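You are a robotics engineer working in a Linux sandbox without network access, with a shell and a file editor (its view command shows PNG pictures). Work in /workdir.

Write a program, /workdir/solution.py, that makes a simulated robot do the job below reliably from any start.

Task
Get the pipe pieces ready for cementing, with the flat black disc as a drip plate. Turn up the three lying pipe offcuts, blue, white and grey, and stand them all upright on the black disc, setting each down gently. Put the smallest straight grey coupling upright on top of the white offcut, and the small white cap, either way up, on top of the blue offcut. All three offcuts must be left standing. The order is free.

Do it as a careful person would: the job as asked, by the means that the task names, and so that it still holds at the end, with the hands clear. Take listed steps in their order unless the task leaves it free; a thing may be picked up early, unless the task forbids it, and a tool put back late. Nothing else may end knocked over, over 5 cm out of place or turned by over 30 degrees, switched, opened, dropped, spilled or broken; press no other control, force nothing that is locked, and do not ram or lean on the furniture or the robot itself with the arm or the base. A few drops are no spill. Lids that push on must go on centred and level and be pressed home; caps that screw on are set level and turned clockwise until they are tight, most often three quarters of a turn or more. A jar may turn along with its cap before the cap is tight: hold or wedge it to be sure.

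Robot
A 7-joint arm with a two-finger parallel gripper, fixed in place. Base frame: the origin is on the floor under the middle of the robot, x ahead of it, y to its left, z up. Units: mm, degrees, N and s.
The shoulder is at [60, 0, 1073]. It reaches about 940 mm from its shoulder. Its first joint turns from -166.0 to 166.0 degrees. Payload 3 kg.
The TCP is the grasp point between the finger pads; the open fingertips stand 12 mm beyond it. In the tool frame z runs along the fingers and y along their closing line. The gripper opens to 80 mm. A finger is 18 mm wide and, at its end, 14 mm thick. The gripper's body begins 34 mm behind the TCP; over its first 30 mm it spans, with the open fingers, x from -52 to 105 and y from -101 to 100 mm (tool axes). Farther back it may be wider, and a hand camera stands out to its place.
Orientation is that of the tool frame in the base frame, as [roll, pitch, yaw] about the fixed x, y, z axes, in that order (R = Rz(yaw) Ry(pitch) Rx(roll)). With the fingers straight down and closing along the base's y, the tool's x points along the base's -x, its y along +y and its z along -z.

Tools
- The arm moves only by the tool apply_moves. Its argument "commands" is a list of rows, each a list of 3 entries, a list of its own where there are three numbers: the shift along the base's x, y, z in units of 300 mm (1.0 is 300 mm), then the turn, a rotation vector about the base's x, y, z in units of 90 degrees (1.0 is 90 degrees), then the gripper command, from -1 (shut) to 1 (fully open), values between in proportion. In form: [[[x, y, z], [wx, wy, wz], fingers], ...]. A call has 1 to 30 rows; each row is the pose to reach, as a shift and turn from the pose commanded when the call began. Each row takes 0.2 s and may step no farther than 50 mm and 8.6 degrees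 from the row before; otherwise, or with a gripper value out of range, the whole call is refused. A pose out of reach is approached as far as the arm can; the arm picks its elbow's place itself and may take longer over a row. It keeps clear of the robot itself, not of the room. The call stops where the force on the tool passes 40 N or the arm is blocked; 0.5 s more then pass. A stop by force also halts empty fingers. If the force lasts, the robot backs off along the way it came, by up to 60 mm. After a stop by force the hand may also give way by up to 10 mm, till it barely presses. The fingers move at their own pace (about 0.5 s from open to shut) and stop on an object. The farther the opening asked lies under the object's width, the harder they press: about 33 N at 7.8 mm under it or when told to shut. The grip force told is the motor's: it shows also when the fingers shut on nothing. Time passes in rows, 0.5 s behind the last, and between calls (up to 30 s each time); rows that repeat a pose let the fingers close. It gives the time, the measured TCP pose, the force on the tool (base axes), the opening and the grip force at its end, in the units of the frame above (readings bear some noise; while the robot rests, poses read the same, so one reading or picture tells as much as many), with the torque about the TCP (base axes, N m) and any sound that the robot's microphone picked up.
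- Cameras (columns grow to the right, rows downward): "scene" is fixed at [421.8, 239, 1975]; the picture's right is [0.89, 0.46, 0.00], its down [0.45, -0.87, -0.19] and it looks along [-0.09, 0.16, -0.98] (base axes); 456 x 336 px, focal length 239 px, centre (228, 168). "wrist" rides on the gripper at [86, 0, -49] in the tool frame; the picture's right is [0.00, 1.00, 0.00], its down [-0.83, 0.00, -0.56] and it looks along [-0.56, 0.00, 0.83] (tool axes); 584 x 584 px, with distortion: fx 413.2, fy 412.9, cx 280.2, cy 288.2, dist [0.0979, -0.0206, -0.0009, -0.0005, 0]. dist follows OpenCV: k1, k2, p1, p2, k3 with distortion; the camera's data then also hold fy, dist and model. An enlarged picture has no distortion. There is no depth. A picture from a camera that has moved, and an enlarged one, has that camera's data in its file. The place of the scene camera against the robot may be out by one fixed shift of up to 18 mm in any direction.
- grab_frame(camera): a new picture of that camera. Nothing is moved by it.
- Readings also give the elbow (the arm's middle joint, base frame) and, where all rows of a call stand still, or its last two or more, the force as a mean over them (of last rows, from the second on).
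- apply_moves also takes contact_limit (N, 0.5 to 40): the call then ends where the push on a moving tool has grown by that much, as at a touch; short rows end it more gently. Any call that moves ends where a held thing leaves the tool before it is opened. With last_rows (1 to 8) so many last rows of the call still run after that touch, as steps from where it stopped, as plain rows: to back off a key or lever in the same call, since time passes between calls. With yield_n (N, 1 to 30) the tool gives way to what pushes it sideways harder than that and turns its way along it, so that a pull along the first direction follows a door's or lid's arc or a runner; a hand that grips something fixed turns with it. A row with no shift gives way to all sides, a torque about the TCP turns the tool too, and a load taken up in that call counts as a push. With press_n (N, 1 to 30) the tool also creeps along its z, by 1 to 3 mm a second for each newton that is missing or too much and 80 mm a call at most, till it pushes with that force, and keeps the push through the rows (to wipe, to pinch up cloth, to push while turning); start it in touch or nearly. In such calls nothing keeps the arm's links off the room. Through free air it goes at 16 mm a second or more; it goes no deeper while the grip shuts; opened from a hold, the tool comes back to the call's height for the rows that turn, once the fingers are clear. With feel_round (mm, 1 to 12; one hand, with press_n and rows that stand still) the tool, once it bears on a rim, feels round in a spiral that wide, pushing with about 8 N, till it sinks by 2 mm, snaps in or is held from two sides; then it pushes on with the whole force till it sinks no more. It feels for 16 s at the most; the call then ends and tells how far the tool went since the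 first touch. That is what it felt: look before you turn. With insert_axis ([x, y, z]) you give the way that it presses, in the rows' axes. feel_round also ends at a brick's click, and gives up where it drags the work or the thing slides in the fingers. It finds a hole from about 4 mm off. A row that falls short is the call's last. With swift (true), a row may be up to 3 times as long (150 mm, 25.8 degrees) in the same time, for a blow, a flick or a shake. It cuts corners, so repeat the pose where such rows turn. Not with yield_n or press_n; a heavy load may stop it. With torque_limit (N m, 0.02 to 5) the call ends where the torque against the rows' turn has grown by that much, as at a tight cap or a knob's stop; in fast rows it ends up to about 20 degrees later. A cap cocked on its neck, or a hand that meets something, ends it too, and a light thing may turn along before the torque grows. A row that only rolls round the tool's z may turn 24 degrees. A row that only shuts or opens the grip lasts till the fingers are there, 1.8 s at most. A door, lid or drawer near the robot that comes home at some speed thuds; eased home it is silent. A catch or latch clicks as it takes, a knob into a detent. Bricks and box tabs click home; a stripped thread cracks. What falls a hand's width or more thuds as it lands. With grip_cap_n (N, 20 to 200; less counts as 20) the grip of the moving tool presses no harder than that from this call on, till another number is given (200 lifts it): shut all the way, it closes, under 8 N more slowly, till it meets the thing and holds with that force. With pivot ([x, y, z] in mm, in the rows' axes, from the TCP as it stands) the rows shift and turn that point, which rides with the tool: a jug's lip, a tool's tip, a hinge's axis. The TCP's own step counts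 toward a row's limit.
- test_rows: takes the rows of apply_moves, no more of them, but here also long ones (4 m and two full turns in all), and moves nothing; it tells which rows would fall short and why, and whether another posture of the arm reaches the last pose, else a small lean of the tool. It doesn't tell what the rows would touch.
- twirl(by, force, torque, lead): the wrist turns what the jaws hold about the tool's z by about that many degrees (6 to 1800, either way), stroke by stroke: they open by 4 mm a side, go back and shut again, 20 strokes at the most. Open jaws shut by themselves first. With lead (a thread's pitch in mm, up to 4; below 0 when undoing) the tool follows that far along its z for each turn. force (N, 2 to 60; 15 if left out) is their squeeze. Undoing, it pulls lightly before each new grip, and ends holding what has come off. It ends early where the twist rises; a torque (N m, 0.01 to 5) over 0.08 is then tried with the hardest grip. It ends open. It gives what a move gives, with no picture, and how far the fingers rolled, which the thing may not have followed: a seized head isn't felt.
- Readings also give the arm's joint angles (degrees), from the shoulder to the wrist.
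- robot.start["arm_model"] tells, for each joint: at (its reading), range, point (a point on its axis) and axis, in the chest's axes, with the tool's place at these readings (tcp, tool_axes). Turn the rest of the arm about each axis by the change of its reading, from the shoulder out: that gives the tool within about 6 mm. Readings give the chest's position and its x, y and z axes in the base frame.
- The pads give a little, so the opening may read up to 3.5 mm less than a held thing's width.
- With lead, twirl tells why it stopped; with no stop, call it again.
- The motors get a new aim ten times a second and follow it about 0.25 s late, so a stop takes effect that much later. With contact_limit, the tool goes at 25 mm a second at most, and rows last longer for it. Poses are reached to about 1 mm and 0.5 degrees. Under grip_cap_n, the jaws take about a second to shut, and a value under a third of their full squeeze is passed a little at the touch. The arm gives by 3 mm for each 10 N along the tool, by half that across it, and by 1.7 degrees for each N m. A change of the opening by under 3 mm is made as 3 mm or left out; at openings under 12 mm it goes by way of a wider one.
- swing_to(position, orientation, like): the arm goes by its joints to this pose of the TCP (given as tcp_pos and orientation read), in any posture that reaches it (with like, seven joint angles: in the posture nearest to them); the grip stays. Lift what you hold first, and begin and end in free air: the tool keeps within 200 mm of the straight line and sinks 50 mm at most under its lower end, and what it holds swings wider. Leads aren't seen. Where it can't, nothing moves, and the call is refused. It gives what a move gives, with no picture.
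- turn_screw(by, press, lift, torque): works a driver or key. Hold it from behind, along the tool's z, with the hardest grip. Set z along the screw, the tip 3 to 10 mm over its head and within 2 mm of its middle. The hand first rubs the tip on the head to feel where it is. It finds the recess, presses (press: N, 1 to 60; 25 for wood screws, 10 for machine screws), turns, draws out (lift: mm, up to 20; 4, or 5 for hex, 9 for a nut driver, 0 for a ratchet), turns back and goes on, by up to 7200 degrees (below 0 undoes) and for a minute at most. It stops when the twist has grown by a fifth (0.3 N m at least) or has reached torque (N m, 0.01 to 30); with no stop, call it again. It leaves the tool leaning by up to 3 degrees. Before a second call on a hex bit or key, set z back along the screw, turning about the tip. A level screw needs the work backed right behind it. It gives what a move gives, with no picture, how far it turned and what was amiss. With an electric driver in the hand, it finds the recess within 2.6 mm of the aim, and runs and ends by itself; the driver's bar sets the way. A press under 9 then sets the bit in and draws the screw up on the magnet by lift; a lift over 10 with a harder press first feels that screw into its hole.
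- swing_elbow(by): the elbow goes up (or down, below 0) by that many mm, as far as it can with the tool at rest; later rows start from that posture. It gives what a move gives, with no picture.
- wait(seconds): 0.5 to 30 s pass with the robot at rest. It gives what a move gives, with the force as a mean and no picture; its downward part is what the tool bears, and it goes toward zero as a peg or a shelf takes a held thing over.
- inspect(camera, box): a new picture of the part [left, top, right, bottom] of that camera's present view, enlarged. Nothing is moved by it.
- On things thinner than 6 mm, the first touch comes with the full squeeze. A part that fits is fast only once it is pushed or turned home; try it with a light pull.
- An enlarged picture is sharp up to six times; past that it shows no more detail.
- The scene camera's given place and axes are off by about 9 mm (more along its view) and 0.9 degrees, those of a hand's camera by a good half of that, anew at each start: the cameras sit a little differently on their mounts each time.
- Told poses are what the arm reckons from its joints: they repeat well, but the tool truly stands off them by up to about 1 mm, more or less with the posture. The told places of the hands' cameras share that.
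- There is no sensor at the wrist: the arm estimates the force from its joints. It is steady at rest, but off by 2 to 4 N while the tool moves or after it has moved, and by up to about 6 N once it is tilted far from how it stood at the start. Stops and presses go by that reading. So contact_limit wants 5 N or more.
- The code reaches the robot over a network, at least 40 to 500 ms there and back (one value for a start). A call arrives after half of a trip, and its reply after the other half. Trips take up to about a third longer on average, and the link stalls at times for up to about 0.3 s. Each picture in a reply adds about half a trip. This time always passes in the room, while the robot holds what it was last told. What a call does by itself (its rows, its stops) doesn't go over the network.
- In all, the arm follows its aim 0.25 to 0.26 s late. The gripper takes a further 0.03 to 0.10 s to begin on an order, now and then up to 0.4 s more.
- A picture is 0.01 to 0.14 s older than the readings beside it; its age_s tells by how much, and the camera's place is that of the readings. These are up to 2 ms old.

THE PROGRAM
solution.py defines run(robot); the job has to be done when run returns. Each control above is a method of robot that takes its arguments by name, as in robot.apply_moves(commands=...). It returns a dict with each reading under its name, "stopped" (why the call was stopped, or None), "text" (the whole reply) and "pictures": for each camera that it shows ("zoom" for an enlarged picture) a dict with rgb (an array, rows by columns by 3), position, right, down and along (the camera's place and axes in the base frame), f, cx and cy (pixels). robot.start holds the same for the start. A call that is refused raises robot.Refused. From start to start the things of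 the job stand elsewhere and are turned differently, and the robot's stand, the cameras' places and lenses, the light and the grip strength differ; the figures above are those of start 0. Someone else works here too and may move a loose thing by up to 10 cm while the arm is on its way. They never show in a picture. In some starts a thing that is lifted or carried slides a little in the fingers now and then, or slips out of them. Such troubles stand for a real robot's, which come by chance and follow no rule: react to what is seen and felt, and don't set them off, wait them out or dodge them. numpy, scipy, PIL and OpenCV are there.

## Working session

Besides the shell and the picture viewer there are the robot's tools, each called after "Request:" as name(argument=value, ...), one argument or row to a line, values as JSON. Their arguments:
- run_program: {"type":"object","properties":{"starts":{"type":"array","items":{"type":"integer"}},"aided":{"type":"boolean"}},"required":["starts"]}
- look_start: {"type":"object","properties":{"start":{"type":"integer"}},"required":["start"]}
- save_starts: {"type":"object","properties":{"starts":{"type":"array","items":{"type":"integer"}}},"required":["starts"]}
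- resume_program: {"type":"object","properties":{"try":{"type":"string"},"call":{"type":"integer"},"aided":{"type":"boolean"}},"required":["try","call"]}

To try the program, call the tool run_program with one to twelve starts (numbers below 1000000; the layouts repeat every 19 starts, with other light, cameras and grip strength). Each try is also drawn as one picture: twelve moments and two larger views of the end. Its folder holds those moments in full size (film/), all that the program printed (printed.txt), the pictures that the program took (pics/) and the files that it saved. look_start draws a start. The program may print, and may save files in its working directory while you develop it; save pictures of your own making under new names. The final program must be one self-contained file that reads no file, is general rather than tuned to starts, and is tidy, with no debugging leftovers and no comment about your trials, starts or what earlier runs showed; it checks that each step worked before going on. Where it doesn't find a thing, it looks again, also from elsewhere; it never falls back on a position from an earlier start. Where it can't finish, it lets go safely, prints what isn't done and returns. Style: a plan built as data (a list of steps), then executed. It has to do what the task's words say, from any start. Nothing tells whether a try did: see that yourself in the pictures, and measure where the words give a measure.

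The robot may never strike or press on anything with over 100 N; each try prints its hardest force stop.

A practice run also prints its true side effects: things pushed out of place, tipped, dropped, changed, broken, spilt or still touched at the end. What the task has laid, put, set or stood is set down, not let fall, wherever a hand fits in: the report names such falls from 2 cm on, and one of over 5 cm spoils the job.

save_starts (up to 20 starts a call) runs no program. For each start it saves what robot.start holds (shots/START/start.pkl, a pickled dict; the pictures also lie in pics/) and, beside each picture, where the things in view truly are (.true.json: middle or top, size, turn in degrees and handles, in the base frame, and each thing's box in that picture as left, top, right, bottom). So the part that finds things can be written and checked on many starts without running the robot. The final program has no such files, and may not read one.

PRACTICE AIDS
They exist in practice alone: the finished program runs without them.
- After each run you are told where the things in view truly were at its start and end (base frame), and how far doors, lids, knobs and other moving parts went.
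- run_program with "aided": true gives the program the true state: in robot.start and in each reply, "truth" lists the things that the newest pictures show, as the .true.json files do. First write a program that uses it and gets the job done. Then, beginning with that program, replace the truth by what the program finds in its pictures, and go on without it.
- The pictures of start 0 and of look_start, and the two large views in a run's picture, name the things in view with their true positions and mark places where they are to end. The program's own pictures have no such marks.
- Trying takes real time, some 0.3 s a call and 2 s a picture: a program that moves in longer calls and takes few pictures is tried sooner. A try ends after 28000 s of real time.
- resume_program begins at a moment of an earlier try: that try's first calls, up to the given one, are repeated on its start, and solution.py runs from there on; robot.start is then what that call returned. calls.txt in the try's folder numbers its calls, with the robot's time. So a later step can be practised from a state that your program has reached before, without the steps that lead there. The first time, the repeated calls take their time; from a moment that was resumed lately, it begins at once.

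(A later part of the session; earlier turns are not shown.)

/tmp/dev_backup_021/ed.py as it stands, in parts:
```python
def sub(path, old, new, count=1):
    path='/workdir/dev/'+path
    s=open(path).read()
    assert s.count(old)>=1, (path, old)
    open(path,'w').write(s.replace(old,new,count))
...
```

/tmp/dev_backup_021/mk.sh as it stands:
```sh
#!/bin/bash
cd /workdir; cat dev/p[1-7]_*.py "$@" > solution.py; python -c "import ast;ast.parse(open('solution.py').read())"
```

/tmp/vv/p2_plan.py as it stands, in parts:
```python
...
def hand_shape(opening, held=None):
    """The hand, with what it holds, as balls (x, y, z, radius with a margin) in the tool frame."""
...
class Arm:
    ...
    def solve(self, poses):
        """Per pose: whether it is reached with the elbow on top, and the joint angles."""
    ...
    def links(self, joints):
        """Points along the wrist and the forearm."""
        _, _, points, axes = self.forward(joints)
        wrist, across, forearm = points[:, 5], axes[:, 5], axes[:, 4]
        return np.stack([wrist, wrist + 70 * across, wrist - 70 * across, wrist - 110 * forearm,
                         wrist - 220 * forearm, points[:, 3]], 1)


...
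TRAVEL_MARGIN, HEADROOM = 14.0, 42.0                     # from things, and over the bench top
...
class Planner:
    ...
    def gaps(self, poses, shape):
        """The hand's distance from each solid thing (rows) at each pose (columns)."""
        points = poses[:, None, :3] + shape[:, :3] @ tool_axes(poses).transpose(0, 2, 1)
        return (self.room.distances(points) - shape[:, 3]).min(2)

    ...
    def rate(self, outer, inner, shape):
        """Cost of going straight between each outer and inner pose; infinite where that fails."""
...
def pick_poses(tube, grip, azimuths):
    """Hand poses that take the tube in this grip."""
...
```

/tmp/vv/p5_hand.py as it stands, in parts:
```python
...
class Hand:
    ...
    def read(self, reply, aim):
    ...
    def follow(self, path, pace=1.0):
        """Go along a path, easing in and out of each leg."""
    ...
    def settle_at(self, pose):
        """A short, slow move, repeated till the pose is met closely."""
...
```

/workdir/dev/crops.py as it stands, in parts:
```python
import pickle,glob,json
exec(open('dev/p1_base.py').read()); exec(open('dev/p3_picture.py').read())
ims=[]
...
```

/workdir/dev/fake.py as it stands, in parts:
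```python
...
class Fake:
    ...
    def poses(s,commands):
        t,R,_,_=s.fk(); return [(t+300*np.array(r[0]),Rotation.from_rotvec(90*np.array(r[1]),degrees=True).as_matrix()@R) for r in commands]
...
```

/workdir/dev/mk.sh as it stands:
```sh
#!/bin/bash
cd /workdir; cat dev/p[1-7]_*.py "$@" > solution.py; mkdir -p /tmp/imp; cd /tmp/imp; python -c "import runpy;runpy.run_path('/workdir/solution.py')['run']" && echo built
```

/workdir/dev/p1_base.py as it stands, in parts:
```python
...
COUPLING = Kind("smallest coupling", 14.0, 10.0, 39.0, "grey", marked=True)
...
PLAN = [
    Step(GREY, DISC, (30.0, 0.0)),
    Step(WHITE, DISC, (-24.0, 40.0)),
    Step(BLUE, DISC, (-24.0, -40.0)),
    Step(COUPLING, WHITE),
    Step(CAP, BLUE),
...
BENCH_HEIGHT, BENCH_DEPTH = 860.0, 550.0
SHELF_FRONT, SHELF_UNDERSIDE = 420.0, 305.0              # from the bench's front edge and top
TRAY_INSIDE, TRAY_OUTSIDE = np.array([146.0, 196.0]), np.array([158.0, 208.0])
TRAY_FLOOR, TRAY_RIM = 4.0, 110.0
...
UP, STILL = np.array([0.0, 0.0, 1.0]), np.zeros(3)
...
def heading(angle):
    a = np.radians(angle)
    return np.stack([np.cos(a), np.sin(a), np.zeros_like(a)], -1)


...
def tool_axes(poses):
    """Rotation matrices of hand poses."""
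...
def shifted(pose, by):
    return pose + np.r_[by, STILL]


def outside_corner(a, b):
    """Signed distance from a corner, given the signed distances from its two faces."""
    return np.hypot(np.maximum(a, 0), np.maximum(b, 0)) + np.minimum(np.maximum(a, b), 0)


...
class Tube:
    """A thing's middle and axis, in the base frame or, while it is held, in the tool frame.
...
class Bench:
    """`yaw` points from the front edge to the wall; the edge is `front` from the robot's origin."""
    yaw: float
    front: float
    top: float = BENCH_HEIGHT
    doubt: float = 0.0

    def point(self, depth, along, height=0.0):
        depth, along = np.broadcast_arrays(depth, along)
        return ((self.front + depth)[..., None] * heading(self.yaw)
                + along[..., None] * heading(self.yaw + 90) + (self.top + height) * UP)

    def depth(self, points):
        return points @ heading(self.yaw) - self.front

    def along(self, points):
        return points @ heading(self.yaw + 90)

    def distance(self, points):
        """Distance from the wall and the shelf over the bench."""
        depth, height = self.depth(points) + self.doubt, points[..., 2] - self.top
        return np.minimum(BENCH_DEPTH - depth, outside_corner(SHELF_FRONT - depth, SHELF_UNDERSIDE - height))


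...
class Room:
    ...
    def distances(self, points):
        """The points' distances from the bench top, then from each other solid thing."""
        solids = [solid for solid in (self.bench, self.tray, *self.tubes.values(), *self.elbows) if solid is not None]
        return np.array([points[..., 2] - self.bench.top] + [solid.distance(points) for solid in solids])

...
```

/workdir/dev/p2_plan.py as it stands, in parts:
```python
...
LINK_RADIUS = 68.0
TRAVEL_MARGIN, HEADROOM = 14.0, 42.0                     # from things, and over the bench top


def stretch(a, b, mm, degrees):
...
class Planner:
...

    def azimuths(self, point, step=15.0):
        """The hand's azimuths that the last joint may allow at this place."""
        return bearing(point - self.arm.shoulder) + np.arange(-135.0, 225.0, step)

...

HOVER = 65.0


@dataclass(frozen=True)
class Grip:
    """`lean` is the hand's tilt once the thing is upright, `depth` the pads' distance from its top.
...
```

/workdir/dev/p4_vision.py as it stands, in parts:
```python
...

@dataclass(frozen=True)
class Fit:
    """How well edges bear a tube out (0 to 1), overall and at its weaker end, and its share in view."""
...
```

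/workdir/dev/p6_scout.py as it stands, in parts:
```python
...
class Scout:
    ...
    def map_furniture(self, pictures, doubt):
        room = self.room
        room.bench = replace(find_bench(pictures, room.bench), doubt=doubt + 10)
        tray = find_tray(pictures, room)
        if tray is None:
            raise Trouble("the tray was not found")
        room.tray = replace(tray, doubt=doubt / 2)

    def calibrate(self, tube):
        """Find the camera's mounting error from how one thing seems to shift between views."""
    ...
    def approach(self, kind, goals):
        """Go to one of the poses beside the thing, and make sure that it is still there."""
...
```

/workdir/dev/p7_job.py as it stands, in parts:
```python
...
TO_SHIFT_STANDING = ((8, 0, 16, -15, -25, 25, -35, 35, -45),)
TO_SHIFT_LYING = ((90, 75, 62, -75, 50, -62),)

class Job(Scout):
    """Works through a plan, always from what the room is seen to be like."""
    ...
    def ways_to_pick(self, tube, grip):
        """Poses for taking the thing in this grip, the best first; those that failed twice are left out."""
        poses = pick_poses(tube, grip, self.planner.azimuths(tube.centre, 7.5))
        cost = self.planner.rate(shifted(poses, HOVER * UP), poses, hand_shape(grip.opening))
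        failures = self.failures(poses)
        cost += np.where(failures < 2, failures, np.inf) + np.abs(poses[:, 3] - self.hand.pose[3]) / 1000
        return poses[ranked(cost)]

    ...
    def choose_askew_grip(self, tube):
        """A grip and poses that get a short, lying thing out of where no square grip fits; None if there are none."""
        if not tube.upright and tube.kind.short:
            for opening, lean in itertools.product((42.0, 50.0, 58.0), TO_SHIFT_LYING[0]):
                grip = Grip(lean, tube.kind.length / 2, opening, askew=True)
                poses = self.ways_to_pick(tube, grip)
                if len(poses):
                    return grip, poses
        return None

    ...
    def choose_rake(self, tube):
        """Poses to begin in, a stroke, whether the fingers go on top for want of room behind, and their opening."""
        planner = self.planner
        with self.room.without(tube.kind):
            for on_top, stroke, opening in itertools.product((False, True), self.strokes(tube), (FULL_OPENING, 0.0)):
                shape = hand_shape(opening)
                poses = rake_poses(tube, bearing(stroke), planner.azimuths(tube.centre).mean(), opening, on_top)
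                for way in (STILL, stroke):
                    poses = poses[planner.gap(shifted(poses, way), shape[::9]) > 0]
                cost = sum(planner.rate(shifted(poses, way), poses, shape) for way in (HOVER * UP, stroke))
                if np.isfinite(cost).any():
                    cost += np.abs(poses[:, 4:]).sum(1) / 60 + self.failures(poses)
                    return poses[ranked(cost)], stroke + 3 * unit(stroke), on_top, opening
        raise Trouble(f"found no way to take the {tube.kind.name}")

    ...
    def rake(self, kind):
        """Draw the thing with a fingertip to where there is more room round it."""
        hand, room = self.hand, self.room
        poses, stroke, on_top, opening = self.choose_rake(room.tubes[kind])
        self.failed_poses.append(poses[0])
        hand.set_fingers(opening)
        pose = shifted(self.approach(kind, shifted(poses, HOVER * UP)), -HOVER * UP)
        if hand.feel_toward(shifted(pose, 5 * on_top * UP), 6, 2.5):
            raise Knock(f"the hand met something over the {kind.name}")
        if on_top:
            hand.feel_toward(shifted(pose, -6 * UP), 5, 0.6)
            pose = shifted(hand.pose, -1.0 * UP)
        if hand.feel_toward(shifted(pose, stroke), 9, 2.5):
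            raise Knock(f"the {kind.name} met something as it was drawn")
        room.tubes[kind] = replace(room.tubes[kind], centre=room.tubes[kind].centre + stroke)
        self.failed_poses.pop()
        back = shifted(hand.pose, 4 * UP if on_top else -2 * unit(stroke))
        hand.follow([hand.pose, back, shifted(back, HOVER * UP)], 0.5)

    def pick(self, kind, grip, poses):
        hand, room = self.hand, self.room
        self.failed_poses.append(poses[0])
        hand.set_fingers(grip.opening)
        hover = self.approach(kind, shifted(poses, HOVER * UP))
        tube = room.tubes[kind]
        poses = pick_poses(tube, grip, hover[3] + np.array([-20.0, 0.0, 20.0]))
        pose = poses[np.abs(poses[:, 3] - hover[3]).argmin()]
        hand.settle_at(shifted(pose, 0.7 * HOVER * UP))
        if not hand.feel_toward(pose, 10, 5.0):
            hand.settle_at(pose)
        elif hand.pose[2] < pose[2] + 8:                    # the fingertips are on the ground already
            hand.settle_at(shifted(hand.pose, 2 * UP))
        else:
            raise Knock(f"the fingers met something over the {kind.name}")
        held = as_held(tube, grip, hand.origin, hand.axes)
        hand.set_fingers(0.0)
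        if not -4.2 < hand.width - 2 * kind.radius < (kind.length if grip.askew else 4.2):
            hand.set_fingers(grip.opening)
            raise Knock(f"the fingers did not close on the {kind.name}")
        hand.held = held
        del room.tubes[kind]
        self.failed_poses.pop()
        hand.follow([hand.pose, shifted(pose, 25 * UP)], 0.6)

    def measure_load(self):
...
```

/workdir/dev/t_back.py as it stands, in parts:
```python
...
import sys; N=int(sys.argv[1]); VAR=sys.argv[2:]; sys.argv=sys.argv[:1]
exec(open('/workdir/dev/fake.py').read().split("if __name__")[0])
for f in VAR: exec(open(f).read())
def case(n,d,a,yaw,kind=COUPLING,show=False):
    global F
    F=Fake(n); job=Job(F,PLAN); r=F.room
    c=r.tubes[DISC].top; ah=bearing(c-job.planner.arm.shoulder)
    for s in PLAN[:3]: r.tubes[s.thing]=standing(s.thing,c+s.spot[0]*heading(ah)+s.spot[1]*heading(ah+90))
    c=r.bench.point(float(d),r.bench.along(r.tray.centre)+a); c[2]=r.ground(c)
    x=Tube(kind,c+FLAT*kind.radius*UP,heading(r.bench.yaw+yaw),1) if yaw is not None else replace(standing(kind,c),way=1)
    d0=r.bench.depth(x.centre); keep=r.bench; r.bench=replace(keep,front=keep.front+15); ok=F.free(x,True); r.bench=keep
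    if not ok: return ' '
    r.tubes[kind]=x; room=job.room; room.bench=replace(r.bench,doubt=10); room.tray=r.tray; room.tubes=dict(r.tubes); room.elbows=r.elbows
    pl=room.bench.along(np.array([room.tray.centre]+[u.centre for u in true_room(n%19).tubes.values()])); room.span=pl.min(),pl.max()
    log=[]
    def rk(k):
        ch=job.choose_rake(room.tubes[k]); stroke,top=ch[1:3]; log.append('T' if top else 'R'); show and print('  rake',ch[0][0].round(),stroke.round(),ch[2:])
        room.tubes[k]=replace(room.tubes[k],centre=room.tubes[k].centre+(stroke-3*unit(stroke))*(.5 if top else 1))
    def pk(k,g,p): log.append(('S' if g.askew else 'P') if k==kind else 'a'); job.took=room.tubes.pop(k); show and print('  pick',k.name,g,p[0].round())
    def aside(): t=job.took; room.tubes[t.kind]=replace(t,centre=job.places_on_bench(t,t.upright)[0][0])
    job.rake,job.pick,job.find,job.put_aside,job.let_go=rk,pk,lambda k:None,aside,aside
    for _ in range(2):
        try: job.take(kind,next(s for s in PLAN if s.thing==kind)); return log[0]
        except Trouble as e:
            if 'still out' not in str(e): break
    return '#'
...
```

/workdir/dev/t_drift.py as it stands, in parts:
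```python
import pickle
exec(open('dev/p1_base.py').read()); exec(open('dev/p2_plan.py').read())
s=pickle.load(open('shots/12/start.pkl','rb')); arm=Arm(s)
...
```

```bash
cd /workdir; mkdir -p dev/old2; cp dev/p[1-7]_*.py dev/old2/; cat > /tmp/e1.py <<'EOF'
import sys; sys.path.insert(0,'/workdir/dev')
from ed import *
sub('p1_base.py','''SHELF_FRONT, SHELF_UNDERSIDE = 420.0, 305.0              # from the bench's front edge and top
''','''SHELF_FRONT, LOW_SHELF, HIGH_SHELF = 420.0, 305.0, 333.0    # from the bench's front edge and top
''')
sub('p1_base.py','''    return pose + np.r_[by, STILL]
''','''    return pose + np.concatenate([by, np.zeros_like(by)], -1)
''')
sub('p1_base.py','''    """`yaw` points from the front edge to the wall; the edge is `front` from the robot's origin."""
    yaw: float
    front: float
    top: float = BENCH_HEIGHT
    doubt: float = 0.0
''','''    """`yaw` points from the front edge to the wall; the edge is `front` from the robot's origin.

    The shelf over the bench is the low one from `low_from` leftward, behind the tray.
    """
    yaw: float
    front: float
    top: float = BENCH_HEIGHT
    doubt: float = 0.0
    low_from: float = -np.inf
''')
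sub('p1_base.py','''        return np.minimum(BENCH_DEPTH - depth, outside_corner(SHELF_FRONT - depth, SHELF_UNDERSIDE - height))
''','''        underside = np.clip(LOW_SHELF + (self.low_from - self.along(points)) / 3, LOW_SHELF, HIGH_SHELF)
        return np.minimum(BENCH_DEPTH - depth, outside_corner(SHELF_FRONT - depth, underside - height))
''')
sub('p6_scout.py','''        room.tray = replace(tray, doubt=doubt / 2)
''','''        room.tray = replace(tray, doubt=doubt / 2)
        room.bench = replace(room.bench, low_from=room.bench.along(tray.centre) - TRAY_OUTSIDE[1] - doubt)
''')
sub('p2_plan.py','''TRAVEL_MARGIN, HEADROOM = 14.0, 42.0                     # from things, and over the bench top
''','''TRAVEL_MARGIN, HEADROOM = 14.0, 42.0                     # from things, and over the bench top
HOVER = 65.0
''')
sub('p2_plan.py','''HOVER = 65.0


@dataclass(frozen=True)
class Grip:''','''@dataclass(frozen=True)
class Grip:''')
sub('p2_plan.py','''    def azimuths(self, point, step=15.0):''','''    def hover(self, poses, distance=HOVER):
        """Where the hand closes in from: overhead or, under the shelf, drawn back along its fingers."""
        under = self.room.bench.depth(poses[..., :3]) > SHELF_FRONT
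        return shifted(poses, distance * np.where(under[..., None], -tool_axes(poses)[..., 2], UP))

    def azimuths(self, point, step=15.0):''')
sub('p7_job.py','self.planner.rate(shifted(poses, HOVER * UP), poses, hand_shape(grip.opening))','self.planner.rate(self.planner.hover(poses), poses, hand_shape(grip.opening))')
sub('p7_job.py','cost = sum(planner.rate(shifted(poses, way), poses, shape) for way in (HOVER * UP, stroke))','cost = sum(planner.rate(ends, poses, shape) for ends in (planner.hover(poses), shifted(poses, stroke)))')
sub('p7_job.py','''        pose = shifted(self.approach(kind, shifted(poses, HOVER * UP)), -HOVER * UP)
''','''        hovers = self.planner.hover(poses)
        pose = poses[(hovers == self.approach(kind, hovers)).all(1).argmax()]
''')
sub('p7_job.py','hand.follow([hand.pose, back, shifted(back, HOVER * UP)], 0.5)','hand.follow([hand.pose, back, shifted(back, (self.planner.hover(pose) - pose)[:3])], 0.5)')
sub('p7_job.py','hover = self.approach(kind, shifted(poses, HOVER * UP))','hover = self.approach(kind, self.planner.hover(poses))')
sub('p7_job.py','hand.settle_at(shifted(pose, 0.7 * HOVER * UP))','hand.settle_at(self.planner.hover(pose, 0.7 * HOVER))')
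sub('p7_job.py','''        hand.follow([hand.pose, shifted(pose, 25 * UP)], 0.6)
''','''        hand.follow([hand.pose, self.planner.hover(pose, 25.0)], 0.6)
''')
sub('p7_job.py','''            for opening, lean in itertools.product((42.0, 50.0, 58.0), TO_SHIFT_LYING[0]):
                grip = Grip(lean, tube.kind.length / 2, opening, askew=True)
''','''            for short, opening, lean in itertools.product((0.0, 6.0, 11.0), (42.0, 50.0, 58.0), TO_SHIFT_LYING[0]):
                grip = Grip(lean, tube.kind.length / 2 - short, opening, askew=True)
''')
sub('p7_job.py','TO_SHIFT_LYING = ((90, 75, 62, -75, 50, -62),)','TO_SHIFT_LYING = ((90, 75, 62, -75, 50, -60),)')
EOF
python /tmp/e1.py; grep -n "def find_bench" -A 32 dev/p4_vision.py; sed -i 's/room.bench=replace(r.bench,doubt=10)/room.bench=replace(r.bench,doubt=10,low_from=r.bench.along(r.tray.centre)-208)/' dev/t_back.py; (python dev/t_back.py 16 > /tmp/b16 2>&1 & python dev/t_back.py 1 > /tmp/b1 2>&1; wait); cat /tmp/b16 /tmp/b1
```

```text
layout 16 front 336 tray along 170 disc [ 382. -469.]
 440 ##SSR    aSSP
 470 ##RSRT  RSSTT
 495 #TRSST##TST##
 515 ##RSST#######
 533 #############
fail 31 cpu 236
layout 1 front 436 tray along 271 disc [ 341. -366.]
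 440 #### aSSSPPS#
 470 ######SSRTT##
 495 ########TT###
 515 #############
 533 #############
fail 50 cpu 216
```

```bash
cd /workdir; grep -n "def find_bench" -A 28 dev/p3_picture.py dev/p4_vision.py dev/p5_hand.py | cut -c1-170 | head -50; cat > /tmp/dbg.py <<'EOF'
import sys; sys.argv=['x','-1']
exec(open('/workdir/dev/t_back.py').read())
n=16
F=Fake(n); job=Job(F,PLAN); r=F.room; print(job.planner.arm.range)
room=job.room; room.bench=replace(r.bench,doubt=10,low_from=r.bench.along(r.tray.centre)-208); room.tray=r.tray; room.tubes={}; room.elbows=[]
for d in (495,515,530):
  for a in (-400,-600,-750):
    c=r.bench.point(float(d),r.bench.along(r.tray.centre)+a)+13.3*UP
    t=Tube(COUPLING,c,heading(r.bench.yaw+0),1); room.tubes={COUPLING:t}
    for short in (0,11):
      g=Grip(-60,19.5-short,42.,True)
      poses=pick_poses(t,g,job.planner.azimuths(c,7.5)); i=np.abs(poses[:,3]-r.bench.yaw).argmin(); p=poses[i:i+1]
      ok,j=job.planner.arm.solve(p)
      print(d,a,short,p.round()[0],ok,j.round()[0],job.planner.gaps(p,hand_shape(42.)).round(1).ravel(),room.distances(job.planner.arm.links(j)).min().round(), job.planner.rate(job.planner.hover(p),p,hand_shape(42.)))
EOF
python /tmp/dbg.py
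```

```text
dev/p3_picture.py:83:def find_bench(pictures, near=None):
dev/p3_picture.py-84-    """The bench by its two long edges: the floor before it is warmer, the wall behind it lighter."""
dev/p3_picture.py-85-    if near is None:
dev/p3_picture.py-86-        yaws, fronts, reach, top = np.arange(-120, 120, 1.5), np.arange(200, 620, 8.0), 18, BENCH_HEIGHT
dev/p3_picture.py-87-    else:
dev/p3_picture.py-88-        yaws, fronts, reach, top = near.yaw + np.arange(-3, 3.1, 0.2), near.front + np.arange(-40, 41, 2.0), 4, near.top
dev/p3_picture.py-89-    edges = ((0.0, 1, -0.54), (BENCH_DEPTH, 0, 0.7))      # depth, tone and its step toward the wall
dev/p3_picture.py-90-    votes = np.zeros((len(yaws), len(fronts)))
dev/p3_picture.py-91-    for (i, yaw), picture, (depth, tone, step) in itertools.product(enumerate(yaws), pictures, edges):
dev/p3_picture.py-92-        line = Bench(yaw, depth, top).point(fronts[:, None], np.arange(-700, 700, 12.0))
dev/p3_picture.py-93-        before, behind = (picture.project(line + way * heading(yaw)) for way in (-reach, reach))
dev/p3_picture.py-94-        change = (sample(picture.tones, behind) - sample(picture.tones, before))[..., tone] / step
dev/p3_picture.py-95-        votes[i] += (np.clip(change, 0, 1) ** 2 * picture.shows(before) * picture.shows(behind)).sum(1)
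dev/p3_picture.py-96-    i, j = np.unravel_index(votes.argmax(), votes.shape)
dev/p3_picture.py-97-    return Bench(yaws[i], fronts[j], top)
dev/p3_picture.py-98-
dev/p3_picture.py-99-
[[-164.  164.]
 [ -99.   99.]
 [-164.  164.]
 [   6.  174.]
 [-164.  164.]
 [ -33.  179.]
 [-209.  119.]]
495 -400 0 [750. 425. 877.  47.  30.   0.] [ True] [ 27.  50.   6.  83.  12.  19. -27.] [ 1.  18.5 97.1  5.2] 118.0 [1.13824302]
495 -400 11 [742. 417. 877.  47.  30.   0.] [ True] [ 26.  48.   7.  86.  12.  18. -28.] [ 1.  29.5 96.8  5. ] 117.0 [1.14785716]
495 -600 0 [891. 283. 877.  41.  30.   0.] [ True] [ 15.  68.   5.  48.  13.  37. -34.] [  1.   17.9 289.6   4.7] 141.0 [1.07930767]
495 -600 11 [883. 276. 877.  41.  30.   0.] [ True] [ 14.  64.   5.  55.  14.  34. -35.] [  1.   28.9 288.4   4.4] 141.0 [1.05574238]
495 -750 0 [997. 177. 877.  48.  30.   0.] [False] [  5.  86.  21.  27.  -0.  53. -46.] [  1.   18.  448.9   4.8] 61.0 [inf]
495 -750 11 [990. 169. 877.  48.  30.   0.] [False] [  4.  86.  21.  27.  -0.  53. -47.] [  1.   29.  448.9   4.5] 69.0 [inf]
515 -400 0 [764. 439. 877.  47.  30.   0.] [ True] [ 28.  54.   5.  76.  11.  23. -26.] [  1.   -1.6 100.3   5.1] 120.0 [inf]
515 -400 11 [756. 431. 877.  47.  30.   0.] [ True] [ 27.  52.   6.  79.  12.  21. -27.] [ 1.   9.4 98.7  4.9] 119.0 [1.15768385]
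515 -600 0 [905. 298. 877.  42.  30.   0.] [False] [ 16.  81.   8.  27.   7.  47. -30.] [  1.   -1.9 291.9   4.8] 131.0 [inf]
515 -600 11 [897. 290. 877.  42.  30.   0.] [ True] [ 16.  73.   5.  39.  13.  41. -33.] [  1.    9.1 290.3   4.5] 141.0 [1.14454817]
515 -750 0 [1011.  191.  877.   41.   30.    0.] [False] [  7.  87.  18.  27.  -0.  50. -38.] [  1.   -2.1 440.7   4.7] 50.0 [inf]
515 -750 11 [1003.  184.  877.   41.   30.    0.] [False] [  6.  87.  18.  27.  -0.  50. -38.] [  1.    8.9 439.3   4.4] 58.0 [inf]
530 -400 0 [775. 450. 877.  47.  30.   0.] [ True] [ 29.  57.   5.  70.  11.  25. -25.] [  1.  -16.7 104.9   5. ] 121.0 [inf]
530 -400 11 [767. 442. 877.  47.  30.   0.] [ True] [ 28.  54.   5.  74.  11.  23. -26.] [  1.   -5.7 101.9   4.8] 121.0 [inf]
530 -600 0 [916. 308. 877.  42.  30.   0.] [False] [ 15.  82.  12.  27.   2.  47. -29.] [  1.  -16.8 294.4   4.9] 115.0 [inf]
530 -600 11 [908. 301. 877.  42.  30.   0.] [False] [ 15.  81.  10.  27.   5.  47. -30.] [  1.   -5.8 292.4   4.6] 127.0 [inf]
530 -750 0 [1022.  202.  877.   42.   30.    0.] [False] [  8.  88.  18.  27.  -0.  50. -38.] [  1.  -16.9 442.6   4.8] 40.0 [inf]
530 -750 11 [1014.  195.  877.   42.   30.    0.] [False] [  7.  88.  18.  27.  -0.  50. -38.] [  1.   -5.9 441.    4.5] 47.0 [inf]
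```

```bash
cd /workdir; sed -i 's/itertools.product((0.0, 6.0, 11.0), (42.0/itertools.product((0.0, 8.0, 16.0), (42.0/' dev/p7_job.py; (python dev/t_back.py 16 > /tmp/b16 2>&1 & python dev/t_back.py 2 > /tmp/b1 2>&1; wait); cat /tmp/b16 /tmp/b1; cat dev/res.py; ls runs | tail -12
```

```text
layout 16 front 336 tray along 170 disc [ 382. -469.]
 440 ##SSR    aSSP
 470 ##SSRT  RSSTT
 495 #TRSST##TST##
 515 ##RSST#######
 533 #############
fail 31 cpu 208
layout 2 front 386 tray along 220 disc [ 458. -398.]
 440 #TT  a  SPPSP
 470 ##T     SSSS#
 495 ####   TSSS##
 515 ####   TTT###
 533 ####   ######
fail 27 cpu 145
# dev only: resume in mid-job with an empty hand (needs spy.py, aided). BENCH0 is set per try.
_fb=find_bench
def find_bench(pictures,near=None): return BENCH0 if near is None else _fb(pictures,near)
_survey2=Job.survey
def survey(s):
    _survey2(s); room=s.room
    for k in (GREY,WHITE,BLUE):
        t=SPY.truth.get(k.name)
        if t and t['tilt']<10: room.tubes[k]=Tube(k,np.array(t['centre'],float),UP)
    if COUPLING in room.tubes: room.tubes[COUPLING]=replace(room.tubes[COUPLING],way=0)
Job.survey=survey
_ct=Hand.change_posture
def change_posture(s,j):
    say('  SWING from',s.joints,'to',j.round()); _ct(s,j)
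Hand.change_posture=change_posture
034_start405
035_start410
035_start411
035_start412
035_start413
035_start414
036_start418
036_start424
036_start426
036_start430
036_start432
036_start434
```

```bash
cd /workdir; grep -n "short, opening" dev/p7_job.py; cat > /tmp/dbg.py <<'EOF'
import sys; sys.argv=['x','-1']
exec(open('/workdir/dev/t_back.py').read())
n=16
F=Fake(n); job=Job(F,PLAN); r=F.room
room=job.room; room.bench=replace(r.bench,doubt=10,low_from=r.bench.along(r.tray.centre)-208); room.tray=r.tray; room.tubes={}; room.elbows=[]
for d in (525,530,535):
  for a in (-250,-350):
    c=r.bench.point(float(d),r.bench.along(r.tray.centre)+a)+13.3*UP
    t=Tube(COUPLING,c,heading(r.bench.yaw+90),1); room.tubes={COUPLING:t}
    for short,op in ((8,50.),(16,50.)):
      g=Grip(-60,19.5-short,op,True)
      poses=pick_poses(t,g,job.planner.azimuths(c,7.5)); i=np.abs(poses[:,3]-r.bench.yaw).argmin(); p=poses[i:i+1]
      ok,j=job.planner.arm.solve(p)
      print(d,a,short,p.round()[0],ok,j.round()[0],job.planner.gaps(p,hand_shape(op)).round(1).ravel(),room.distances(job.planner.arm.links(j)).min().round(), job.planner.rate(job.planner.hover(p),p,hand_shape(op)))
EOF
python /tmp/dbg.py; grep -n "TRUTH moved\|TROUBLE\|no longer" runs/036_start434/moves.txt | head; grep -h "ROOM" runs/03[2-6]*/moves.txt | cut -c1-110; cat runs/036_start434/calls.txt | wc -l
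```

```text
112:            for short, opening, lean in itertools.product((0.0, 8.0, 16.0), (42.0, 50.0, 58.0), TO_SHIFT_LYING[0]):
113:                grip = Grip(lean, tube.kind.length / 2 - short, opening, askew=True)
525 -250 8 [659. 547. 877.  42.  30.   0.] [ True] [42. 50.  0. 83.  0. 17. -0.] [ 1.  -3.8 12.7  3.5] 47.0 [inf]
525 -250 16 [653. 541. 877.  42.  30.   0.] [ True] [42. 48.  0. 86.  0. 16. -0.] [1.  4.2 7.7 3.4] 47.0 [inf]
525 -350 8 [730. 476. 877.  43.  30.   0.] [ True] [ 33.  52.   3.  79.   6.  19. -14.] [ 1.  -3.6 52.1  3.6] 75.0 [inf]
525 -350 16 [724. 471. 877.  43.  30.   0.] [ True] [ 33.  50.   3.  82.   6.  18. -14.] [ 1.   4.4 47.5  3.5] 74.0 [1.52067246]
530 -250 8 [663. 550. 877.  42.  30.   0.] [ True] [42. 51.  0. 82.  0. 18. -0.] [ 1.  -8.8 14.8  3.5] 47.0 [inf]
530 -250 16 [657. 545. 877.  42.  30.   0.] [ True] [42. 49.  0. 84.  0. 16. -0.] [ 1.  -0.8 10.6  3.4] 47.0 [inf]
530 -350 8 [733. 479. 877.  43.  30.   0.] [ True] [ 33.  53.   3.  78.   6.  20. -14.] [ 1.  -8.6 55.2  3.6] 75.0 [inf]
530 -350 16 [728. 474. 877.  43.  30.   0.] [ True] [ 33.  51.   3.  80.   6.  19. -14.] [ 1.  -0.6 50.2  3.5] 74.0 [inf]
535 -250 8 [666. 554. 877.  42.  30.   0.] [ True] [42. 52.  0. 80.  0. 19. -0.] [  1.  -13.8  15.1   3.5] 47.0 [inf]
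535 -250 16 [660. 548. 877.  42.  30.   0.] [ True] [42. 50.  0. 83.  0. 17. -0.] [ 1.  -5.8 13.8  3.4] 47.0 [inf]
535 -350 8 [737. 483. 877.  43.  30.   0.] [ True] [ 33.  54.   3.  76.   6.  21. -13.] [  1.  -13.6  58.5   3.6] 75.0 [inf]
535 -350 16 [731. 478. 877.  43.  30.   0.] [ True] [ 33.  52.   3.  79.   6.  20. -14.] [ 1.  -5.6 53.1  3.5] 75.0 [inf]
192:  TROUBLE the smallest coupling is no longer in the fingers
251:  TROUBLE the smallest coupling is no longer in the fingers
253:  TRUTH moved smallest coupling [641.0, 234.0, 875.0] -> [624.0, 236.0, 875.0] 92
273:  TRUTH moved smallest coupling [624.0, 236.0, 875.0] -> [579.0, 321.0, 875.0] 88
307:  TROUBLE the smallest coupling has moved
463:  TROUBLE the smallest coupling is no longer in the fingers
553:  TROUBLE the smallest coupling is no longer in the fingers
556:  TRUTH moved smallest coupling [713.0, 422.0, 887.0] -> [744.0, 435.0, 875.0] 88
603:  TROUBLE found no way to take the smallest coupling
604:  TROUBLE found no way to take the smallest coupling
  ROOM Bench(yaw=np.float64(44.6), front=np.float64(444.0), top=860.0, doubt=10.0) Tray(centre=array([283.1414
  ROOM Bench(yaw=np.float64(44.800000000000004), front=np.float64(394.0), top=860.0, doubt=10.0) Tray(centre=a
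  ROOM Bench(yaw=np.float64(45.10000000000001), front=np.float64(342.0), top=860.0, doubt=10.0) Tray(centre=ar
  ROOM Bench(yaw=np.float64(45.60000000000001), front=np.float64(346.0), top=860.0, doubt=10.0) Tray(centre=ar
  ROOM Bench(yaw=np.float64(45.20000000000001), front=np.float64(344.0), top=860.0, doubt=10.0) Tray(centre=ar
  ROOM Bench(yaw=np.float64(0.4000000000000057), front=np.float64(436.0), top=860.0, doubt=10.0) Tray(centre=a
  ROOM Bench(yaw=np.float64(44.800000000000004), front=np.float64(440.0), top=860.0, doubt=10.0) Tray(centre=a
  ROOM Bench(yaw=np.float64(0.10000000000000675), front=np.float64(392.0), top=860.0, doubt=10.0) Tray(centre=
  ROOM Bench(yaw=np.float64(44.10000000000001), front=np.float64(386.0), top=860.0, doubt=10.0) Tray(centre=ar
  ROOM Bench(yaw=np.float64(45.00000000000001), front=np.float64(382.0), top=860.0, doubt=10.0) Tray(centre=ar
  ROOM Bench(yaw=np.float64(44.900000000000006), front=np.float64(392.0), top=860.0, doubt=10.0) Tray(centre=a
  ROOM Bench(yaw=np.float64(45.0), front=np.float64(392.0), top=860.0, doubt=10.0) Tray(centre=array([317.6399
  ROOM Bench(yaw=np.float64(45.80000000000001), front=np.float64(340.0), top=860.0, doubt=10.0) Tray(centre=ar
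  ROOM Bench(yaw=np.float64(0.7000000000000153), front=np.float64(388.0), top=860.0, doubt=10.0) Tray(centre=a
  ROOM Bench(yaw=np.float64(45.300000000000004), front=np.float64(392.0), top=860.0, doubt=10.0) Tray(centre=a
  ROOM Bench(yaw=np.float64(44.800000000000004), front=np.float64(342.0), top=860.0, doubt=10.0) Tray(centre=a
  ROOM Bench(yaw=np.float64(0.4000000000000057), front=np.float64(438.0), top=860.0, doubt=10.0) Tray(centre=a
  ROOM Bench(yaw=np.float64(44.80000000000001), front=np.float64(430.0), top=860.0, doubt=10.0) Tray(centre=ar
  ROOM Bench(yaw=np.float64(45.00000000000001), front=np.float64(380.0), top=860.0, doubt=10.0) Tray(centre=ar
  ROOM Bench(yaw=np.float64(45.2), front=np.float64(430.0), top=860.0, doubt=10.0) Tray(centre=array([353.8626
  ROOM Bench(yaw=np.float64(0.30000000000000426), front=np.float64(380.0), top=860.0, doubt=10.0) Tray(centre=
  ROOM Bench(yaw=np.float64(45.2), front=np.float64(332.0), top=860.0, doubt=10.0) Tray(centre=array([141.5786
  ROOM Bench(yaw=np.float64(44.900000000000006), front=np.float64(330.0), top=860.0, doubt=10.0) Tray(centre=a
596
```

```bash
cd /workdir; sed -n 545,606p runs/036_start434/moves.txt | cut -c1-200; grep "ROOM" runs/036_start434/moves.txt | cut -c1-200; sed -n '1,5p' runs/036_start434/calls.txt; tail -60 runs/036_start434/calls.txt | cut -c1-100
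```

```text
     864.4 4 [469.8, 215.3, 913.0] [179.5, -38.3, -137.0] [-2.7, -2.1, -2.8] 30.6 [12, 22, 20, 114, -13, 84, -4]  
> 864.4 set_down white offcut
  PIC 89 set_down white offcut
  LOAD smallest coupling s=0.55 change=[-1.   1.3  0.1] 0.0 err [ 0.1 -0.7 -0.9] tilt 0/0
     868.5 3 [466.9, 212.1, 912.8] [179.5, -38.2, -137.0] [-0.8, 0.4, -2.5] 30.6 [12, 21, 20, 115, -13, 84, -4]  
     870.0 3 [466.3, 211.5, 928.6] [179.5, -38.3, -137.0] [-2.2, -2.7, -2.6] 30.6 [12, 19, 20, 115, -12, 86, -5]  
     874.0 16 [528.3, 250.6, 976.9] [-179.9, -38.1, -77.3] [-2.2, -0.7, -1.5] 30.6 [16, 15, 25, 116, -41, 76, -42]  
     876.5 16 [558.3, 267.9, 1001.3] [-180.0, -38.3, -48.3] [-3.7, -1.4, -0.3] 0.0 [13, 9, 26, 122, -51, 60, -62] stopped in row 8: the held thing left the tool; the commanded pose is now the measured
  TROUBLE the smallest coupling is no longer in the fingers
> 876.5 recover
> 876.5 find white offcut
  TRUTH moved smallest coupling [713.0, 422.0, 887.0] -> [744.0, 435.0, 875.0] 88
     878.9 4 [508.6, 218.0, 1001.1] [-179.9, -38.3, -48.5] [-2.1, -0.9, -1.9] 0.0 [11, -3, 25, 136, -48, 54, -63]  
     880.4 3 [508.1, 218.5, 1016.8] [-179.9, -38.3, -48.5] [-0.9, -3.2, -2.5] 0.0 [12, -5, 24, 136, -46, 55, -66]  
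     884.6 16 [600.9, 222.5, 1137.3] [-179.8, 1.8, -122.2] [-1.2, -1.1, -1.7] 0.0 [5, 4, 17, 105, 0, 70, -35]  
     886.1 3 [599.8, 221.3, 1122.4] [179.8, 2.0, -122.7] [-0.5, -1.7, 1.8] 0.0 [5, 4, 17, 107, 0, 68, -35]  
     887.7 4 [649.5, 271.3, 1122.7] [179.9, 2.3, -122.7] [-1.6, -3.9, -0.3] 0.0 [8, 16, 18, 91, -4, 72, -30]  
     889.4 2 [649.2, 271.3, 1122.6] [179.9, 2.4, -122.7] [-1.4, -3.4, -1.7] 80.0 [8, 16, 18, 91, -4, 72, -30]  
  PIC 90 find white offcut
  SIGHT smallest coupling strict no s=0.15 e=0.11 sh=1.00 col=None shift=[ 6.  -0.3  0. ] err [-180.7 -168.3   -1.7] tilt 90/88
  SIGHT white offcut strict YES s=0.59 e=0.45 sh=1.00 col=True shift=[ 2.2 -1.8  0. ] err [ 1.3 -0.8  0. ] tilt 0/178
> 890.9 find smallest coupling
     895.0 9 [557.4, 272.8, 1053.6] [-179.9, -22.2, -91.6] [-1.1, -0.9, -2.5] 80.0 [15, 13, 22, 104, -22, 79, -45]  
  PIC 91 find smallest coupling
  SIGHT smallest coupling strict no s=0.17 e=0.16 sh=1.00 col=None shift=[ 20.  -17.9   0. ] err [-166.7 -185.8   -1.7] tilt 90/88
     900.1 4 [507.6, 223.0, 1053.5] [-179.9, -22.2, -91.7] [-0.9, -1.9, -1.0] 80.0 [12, 0, 21, 120, -19, 74, -48]  
     901.6 3 [508.5, 223.7, 1068.8] [180.0, -22.2, -91.7] [-1.6, -2.3, -3.0] 80.0 [12, 0, 21, 118, -18, 76, -48]  
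     905.6 16 [512.5, 217.1, 1068.3] [-179.7, -22.0, 178.2] [-0.5, -1.7, -0.5] 80.0 [8, 5, 14, 111, 8, 85, 23]  
     907.1 3 [513.4, 217.9, 1053.7] [179.8, -22.0, 178.2] [-0.6, -1.1, -0.2] 80.0 [8, 5, 14, 112, 8, 83, 22]  
     908.8 4 [562.0, 267.0, 1054.2] [179.9, -22.0, 178.2] [-2.7, -0.4, -0.2] 80.0 [11, 17, 15, 97, 6, 86, 27]  
  PIC 92 find smallest coupling
  SIGHT smallest coupling strict no s=0.16 e=0.12 sh=1.00 col=None shift=[-15.6  -7.8   0. ] err [-202.3 -175.7   -1.7] tilt 90/88
     913.7 4 [513.0, 217.0, 1054.1] [179.8, -21.9, 178.2] [0.5, 0.3, 1.0] 80.0 [8, 5, 14, 112, 8, 82, 22]  
     915.2 3 [512.9, 217.3, 1069.3] [179.8, -21.9, 178.2] [-1.1, -1.7, 0.1] 80.0 [8, 5, 14, 111, 8, 85, 22]  
     918.9 14 [492.2, 228.8, 1143.7] [-180.0, -28.2, -106.6] [-2.2, -3.0, -1.2] 80.0 [14, 1, 21, 105, -17, 96, -36]  
     922.6 14 [472.2, 240.0, 1219.8] [-180.0, -33.8, -31.7] [-1.3, -1.0, -0.3] 80.0 [22, -24, 16, 127, -28, 66, -102]  
     924.1 3 [471.7, 239.4, 1204.4] [179.8, -34.2, -31.7] [-1.5, -1.3, -2.1] 80.0 [22, -24, 16, 129, -29, 64, -100]  
     925.8 4 [522.3, 289.2, 1204.7] [-179.9, -33.8, -31.9] [-0.5, -2.5, 0.6] 80.0 [21, -10, 19, 116, -32, 66, -97]  
  PIC 93 find smallest coupling
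  SIGHT smallest coupling strict no s=0.20 e=0.13 sh=1.00 col=None shift=[-17.4  -4.8   0. ] err [-204.1 -172.7   -1.7] tilt 90/88
     930.7 4 [472.6, 239.5, 1204.3] [-179.8, -33.8, -31.9] [-1.4, 0.0, -1.3] 80.0 [20, -24, 18, 129, -27, 63, -101]  
     932.1 3 [472.4, 239.8, 1220.4] [-179.8, -33.8, -31.9] [-1.6, -2.8, -3.1] 80.0 [20, -24, 17, 127, -27, 66, -102]  
     935.3 11 [625.6, 383.0, 996.3] [-180.0, -48.1, 2.4] [-3.3, -0.7, -1.4] 80.0 [18, 19, 17, 114, -85, 28, -77]  
     936.7 3 [624.5, 382.5, 982.4] [-180.0, -48.1, 2.4] [-1.9, -0.6, 0.2] 80.0 [19, 20, 17, 114, -87, 28, -74]  
     938.4 4 [673.9, 431.7, 981.5] [180.0, -48.0, 2.4] [-3.8, -4.7, -1.9] 80.0 [21, 31, 18, 99, -82, 32, -83]  
  PIC 94 find smallest coupling
  SIGHT smallest coupling strict YES s=0.62 e=0.60 sh=1.00 col=True shift=[-1.3 -0.3  0. ] err [ 0.4 -0.2 -1.7] tilt 90/88
  WAY 0 [-0.96 -0.27  0.  ] {'tilt': 88, 'yaw': -70.0}
> 939.8 read_way_up smallest coupling
  WAY 0 [-0.96 -0.27  0.  ] {'tilt': 88, 'yaw': -70.0}
> 939.8 choose_grip smallest coupling smallest coupling
  GRIP None
> 939.8 choose_grip smallest coupling
  GRIP None
> 939.8 choose_askew_grip
  GRIP None
> 939.8 rake smallest coupling
> 939.8 rake smallest coupling/choose_rake
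  TROUBLE found no way to take the smallest coupling
  TROUBLE found no way to take the smallest coupling
> 939.8 recover
> 939.8 find smallest coupling
  ROOM Bench(yaw=np.float64(44.900000000000006), front=np.float64(330.0), top=860.0, doubt=10.0) Tray(centre=array([282.53747744, 522.89160512, 860.        ]), yaw=np.float64(47.983334033389646), doub
1 0.9 s test_rows
2 4.0 s apply_moves
3 5.4 s wait
4 5.8 s grab_frame
5 6.5 s test_rows
537 938.4 s apply_moves
538 939.8 s wait
539 940.2 s grab_frame
540 944.3 s test_rows
541 945.8 s apply_moves
542 947.1 s wait
543 947.5 s grab_frame
544 951.4 s test_rows
545 952.8 s apply_moves
546 954.2 s wait
547 954.6 s grab_frame
548 958.3 s test_rows
549 959.8 s apply_moves
550 961.2 s wait
551 961.6 s grab_frame
552 965.3 s test_rows
553 966.9 s apply_moves
554 968.3 s wait
555 968.6 s grab_frame
556 972.4 s test_rows
557 973.8 s apply_moves
558 977.9 s apply_moves
559 979.4 s apply_moves
560 980.8 s wait
561 981.1 s grab_frame
562 983.0 s apply_moves
563 983.6 s test_rows
564 987.5 s apply_moves
565 991.4 s apply_moves
566 992.7 s wait
567 993.1 s grab_frame
568 995.1 s apply_moves
569 998.0 s apply_moves
570 999.4 s apply_moves
571 1001.1 s apply_moves
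572 1002.6 s wait
573 1003.0 s grab_frame
574 1003.7 s test_rows
575 1008.0 s apply_moves
576 1009.3 s wait
577 1009.6 s grab_frame
578 1012.1 s apply_moves
579 1013.6 s apply_moves
580 1015.0 s wait
581 1015.3 s grab_frame
582 1017.2 s apply_moves
583 1020.5 s apply_moves
584 1022.0 s apply_moves
585 1024.0 s apply_moves
586 1025.4 s wait
587 1025.8 s grab_frame
588 1026.8 s test_rows
589 1028.7 s apply_moves
590 1030.1 s apply_moves
591 1032.4 s apply_moves
592 1034.0 s apply_moves
593 1035.7 s apply_moves
594 1037.2 s apply_moves
595 1038.6 s wait
596 1038.9 s grab_frame
```

```bash
cd /workdir; echo "BENCH0=Bench(44.9,330.)" > /tmp/b0.py; dev/mk.sh dev/spy.py dev/res.py /tmp/b0.py
```

```text
built
```

Request:
resume_program(
  try="036_start434",
  call=539,
  aided=true,
)

```text
start 434: the program ran to its end; ended at 6051 s after 2887 calls; force stops 1, the hardest at 40 N; side effects: coupling tipped; picture: runs/037_start434/film.png
truly, at the start (base frame, mm): pipe offcut middle [438.0, 212.0, 875.0], turned -45.0 degrees; reactor disc middle [719.0, 296.0, 863.0], turned -94.0 degrees; pipe coupling middle [163.0, 588.0, 884.0], turned -136.0 degrees; pipe offcut middle [566.0, 99.0, 875.0], turned -45.0 degrees; pipe offcut middle [668.0, -39.0, 875.0], turned -45.0 degrees; end cap middle [544.0, -30.0, 868.0], turned 58.0 degrees; small parts bin middle [689.0, 477.0, 1230.0], turned -135.0 degrees; small parts bin middle [534.0, 633.0, 1200.0], turned -135.0 degrees; thread tape middle [534.0, 633.0, 1182.0], turned 169.0 degrees; pipe elbow middle [382.0, 517.0, 883.0], turned -122.0 degrees; small parts bin middle [767.0, 400.0, 1230.0], turned -135.0 degrees; parts tray middle [283.0, 523.0, 915.0], turned -132.0 degrees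; small parts bin middle [456.0, 711.0, 1200.0], turned -135.0 degrees; flare nut middle [456.0, 711.0, 1184.0], turned -155.0 degrees; pipe coupling middle [220.0, 545.0, 892.0], turned -131.0 degrees; pipe elbow middle [318.0, 584.0, 880.0], turned -138.0 degrees
truly, at the end (base frame, mm): pipe offcut middle [681.0, 324.0, 917.0], turned -123.0 degrees; reactor disc middle [717.0, 298.0, 863.0], turned -97.0 degrees; pipe coupling middle [741.0, 430.0, 875.0], turned -90.0 degrees; pipe offcut middle [752.0, 279.0, 907.0], turned -129.0 degrees; pipe offcut middle [696.0, 255.0, 932.0], turned 91.0 degrees; end cap middle [697.0, 257.0, 1005.0], turned 23.0 degrees; small parts bin middle [767.0, 400.0, 1230.0], turned -135.0 degrees; small parts bin middle [689.0, 477.0, 1230.0], turned -135.0 degrees
Trying again: found no clear way.
Trying again: the smallest coupling is no longer in the fingers.
Trying again: the grey offcut has moved.
Trying again: the white offcut is no longer in the fingers.
Trying again: the white offcut is no longer in the fingers.
Trying again: the white offcut is no longer in the fingers.
Trying again: the blue offcut is no longer in the fingers.
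Trying again: the blue offcut is no longer in the fingers.
Trying again: the grey offcut is no longer in the fingers.
Trying again: the white offcut is no longer in the fingers.
Trying again: the white offcut is no longer in the fingers.
Trying again: the white offcut is no longer in the fingers.
The print on the smallest coupling does not show, so its way up is a guess.
Trying again: the arm fell short of a pose.
Trying again: the grey offcut met nothing to stand on.
Trying again: the blue offcut is no longer in the fingers.
Trying again: the arm fell short of a pose.
Trying again: the arm fell short of a pose.
Trying again: the blue offcut is no longer in the fingers.
Trying again: the blue offcut is no longer in the fingers.
Trying again: the blue offcut is no longer in the fingers.
Trying again: the blue offcut is no longer in the fingers.
Trying again: the white offcut is no longer in the fingers.
Trying again: found no clear way.
Trying again: the white offcut is no longer in the fingers.
Trying again: the grey offcut is no longer in the fingers.
Trying again: the white offcut is no longer in the fingers.
Trying again: the grey offcut is no longer in the fingers.
Trying again: the white offcut is no longer in the fingers.
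Trying again: the grey offcut is no longer in the fingers.
Trying again: found no clear way.
Not done: the smallest coupling is not seen standing on the white offcut.
robot time 6050.2 pictures 477
```

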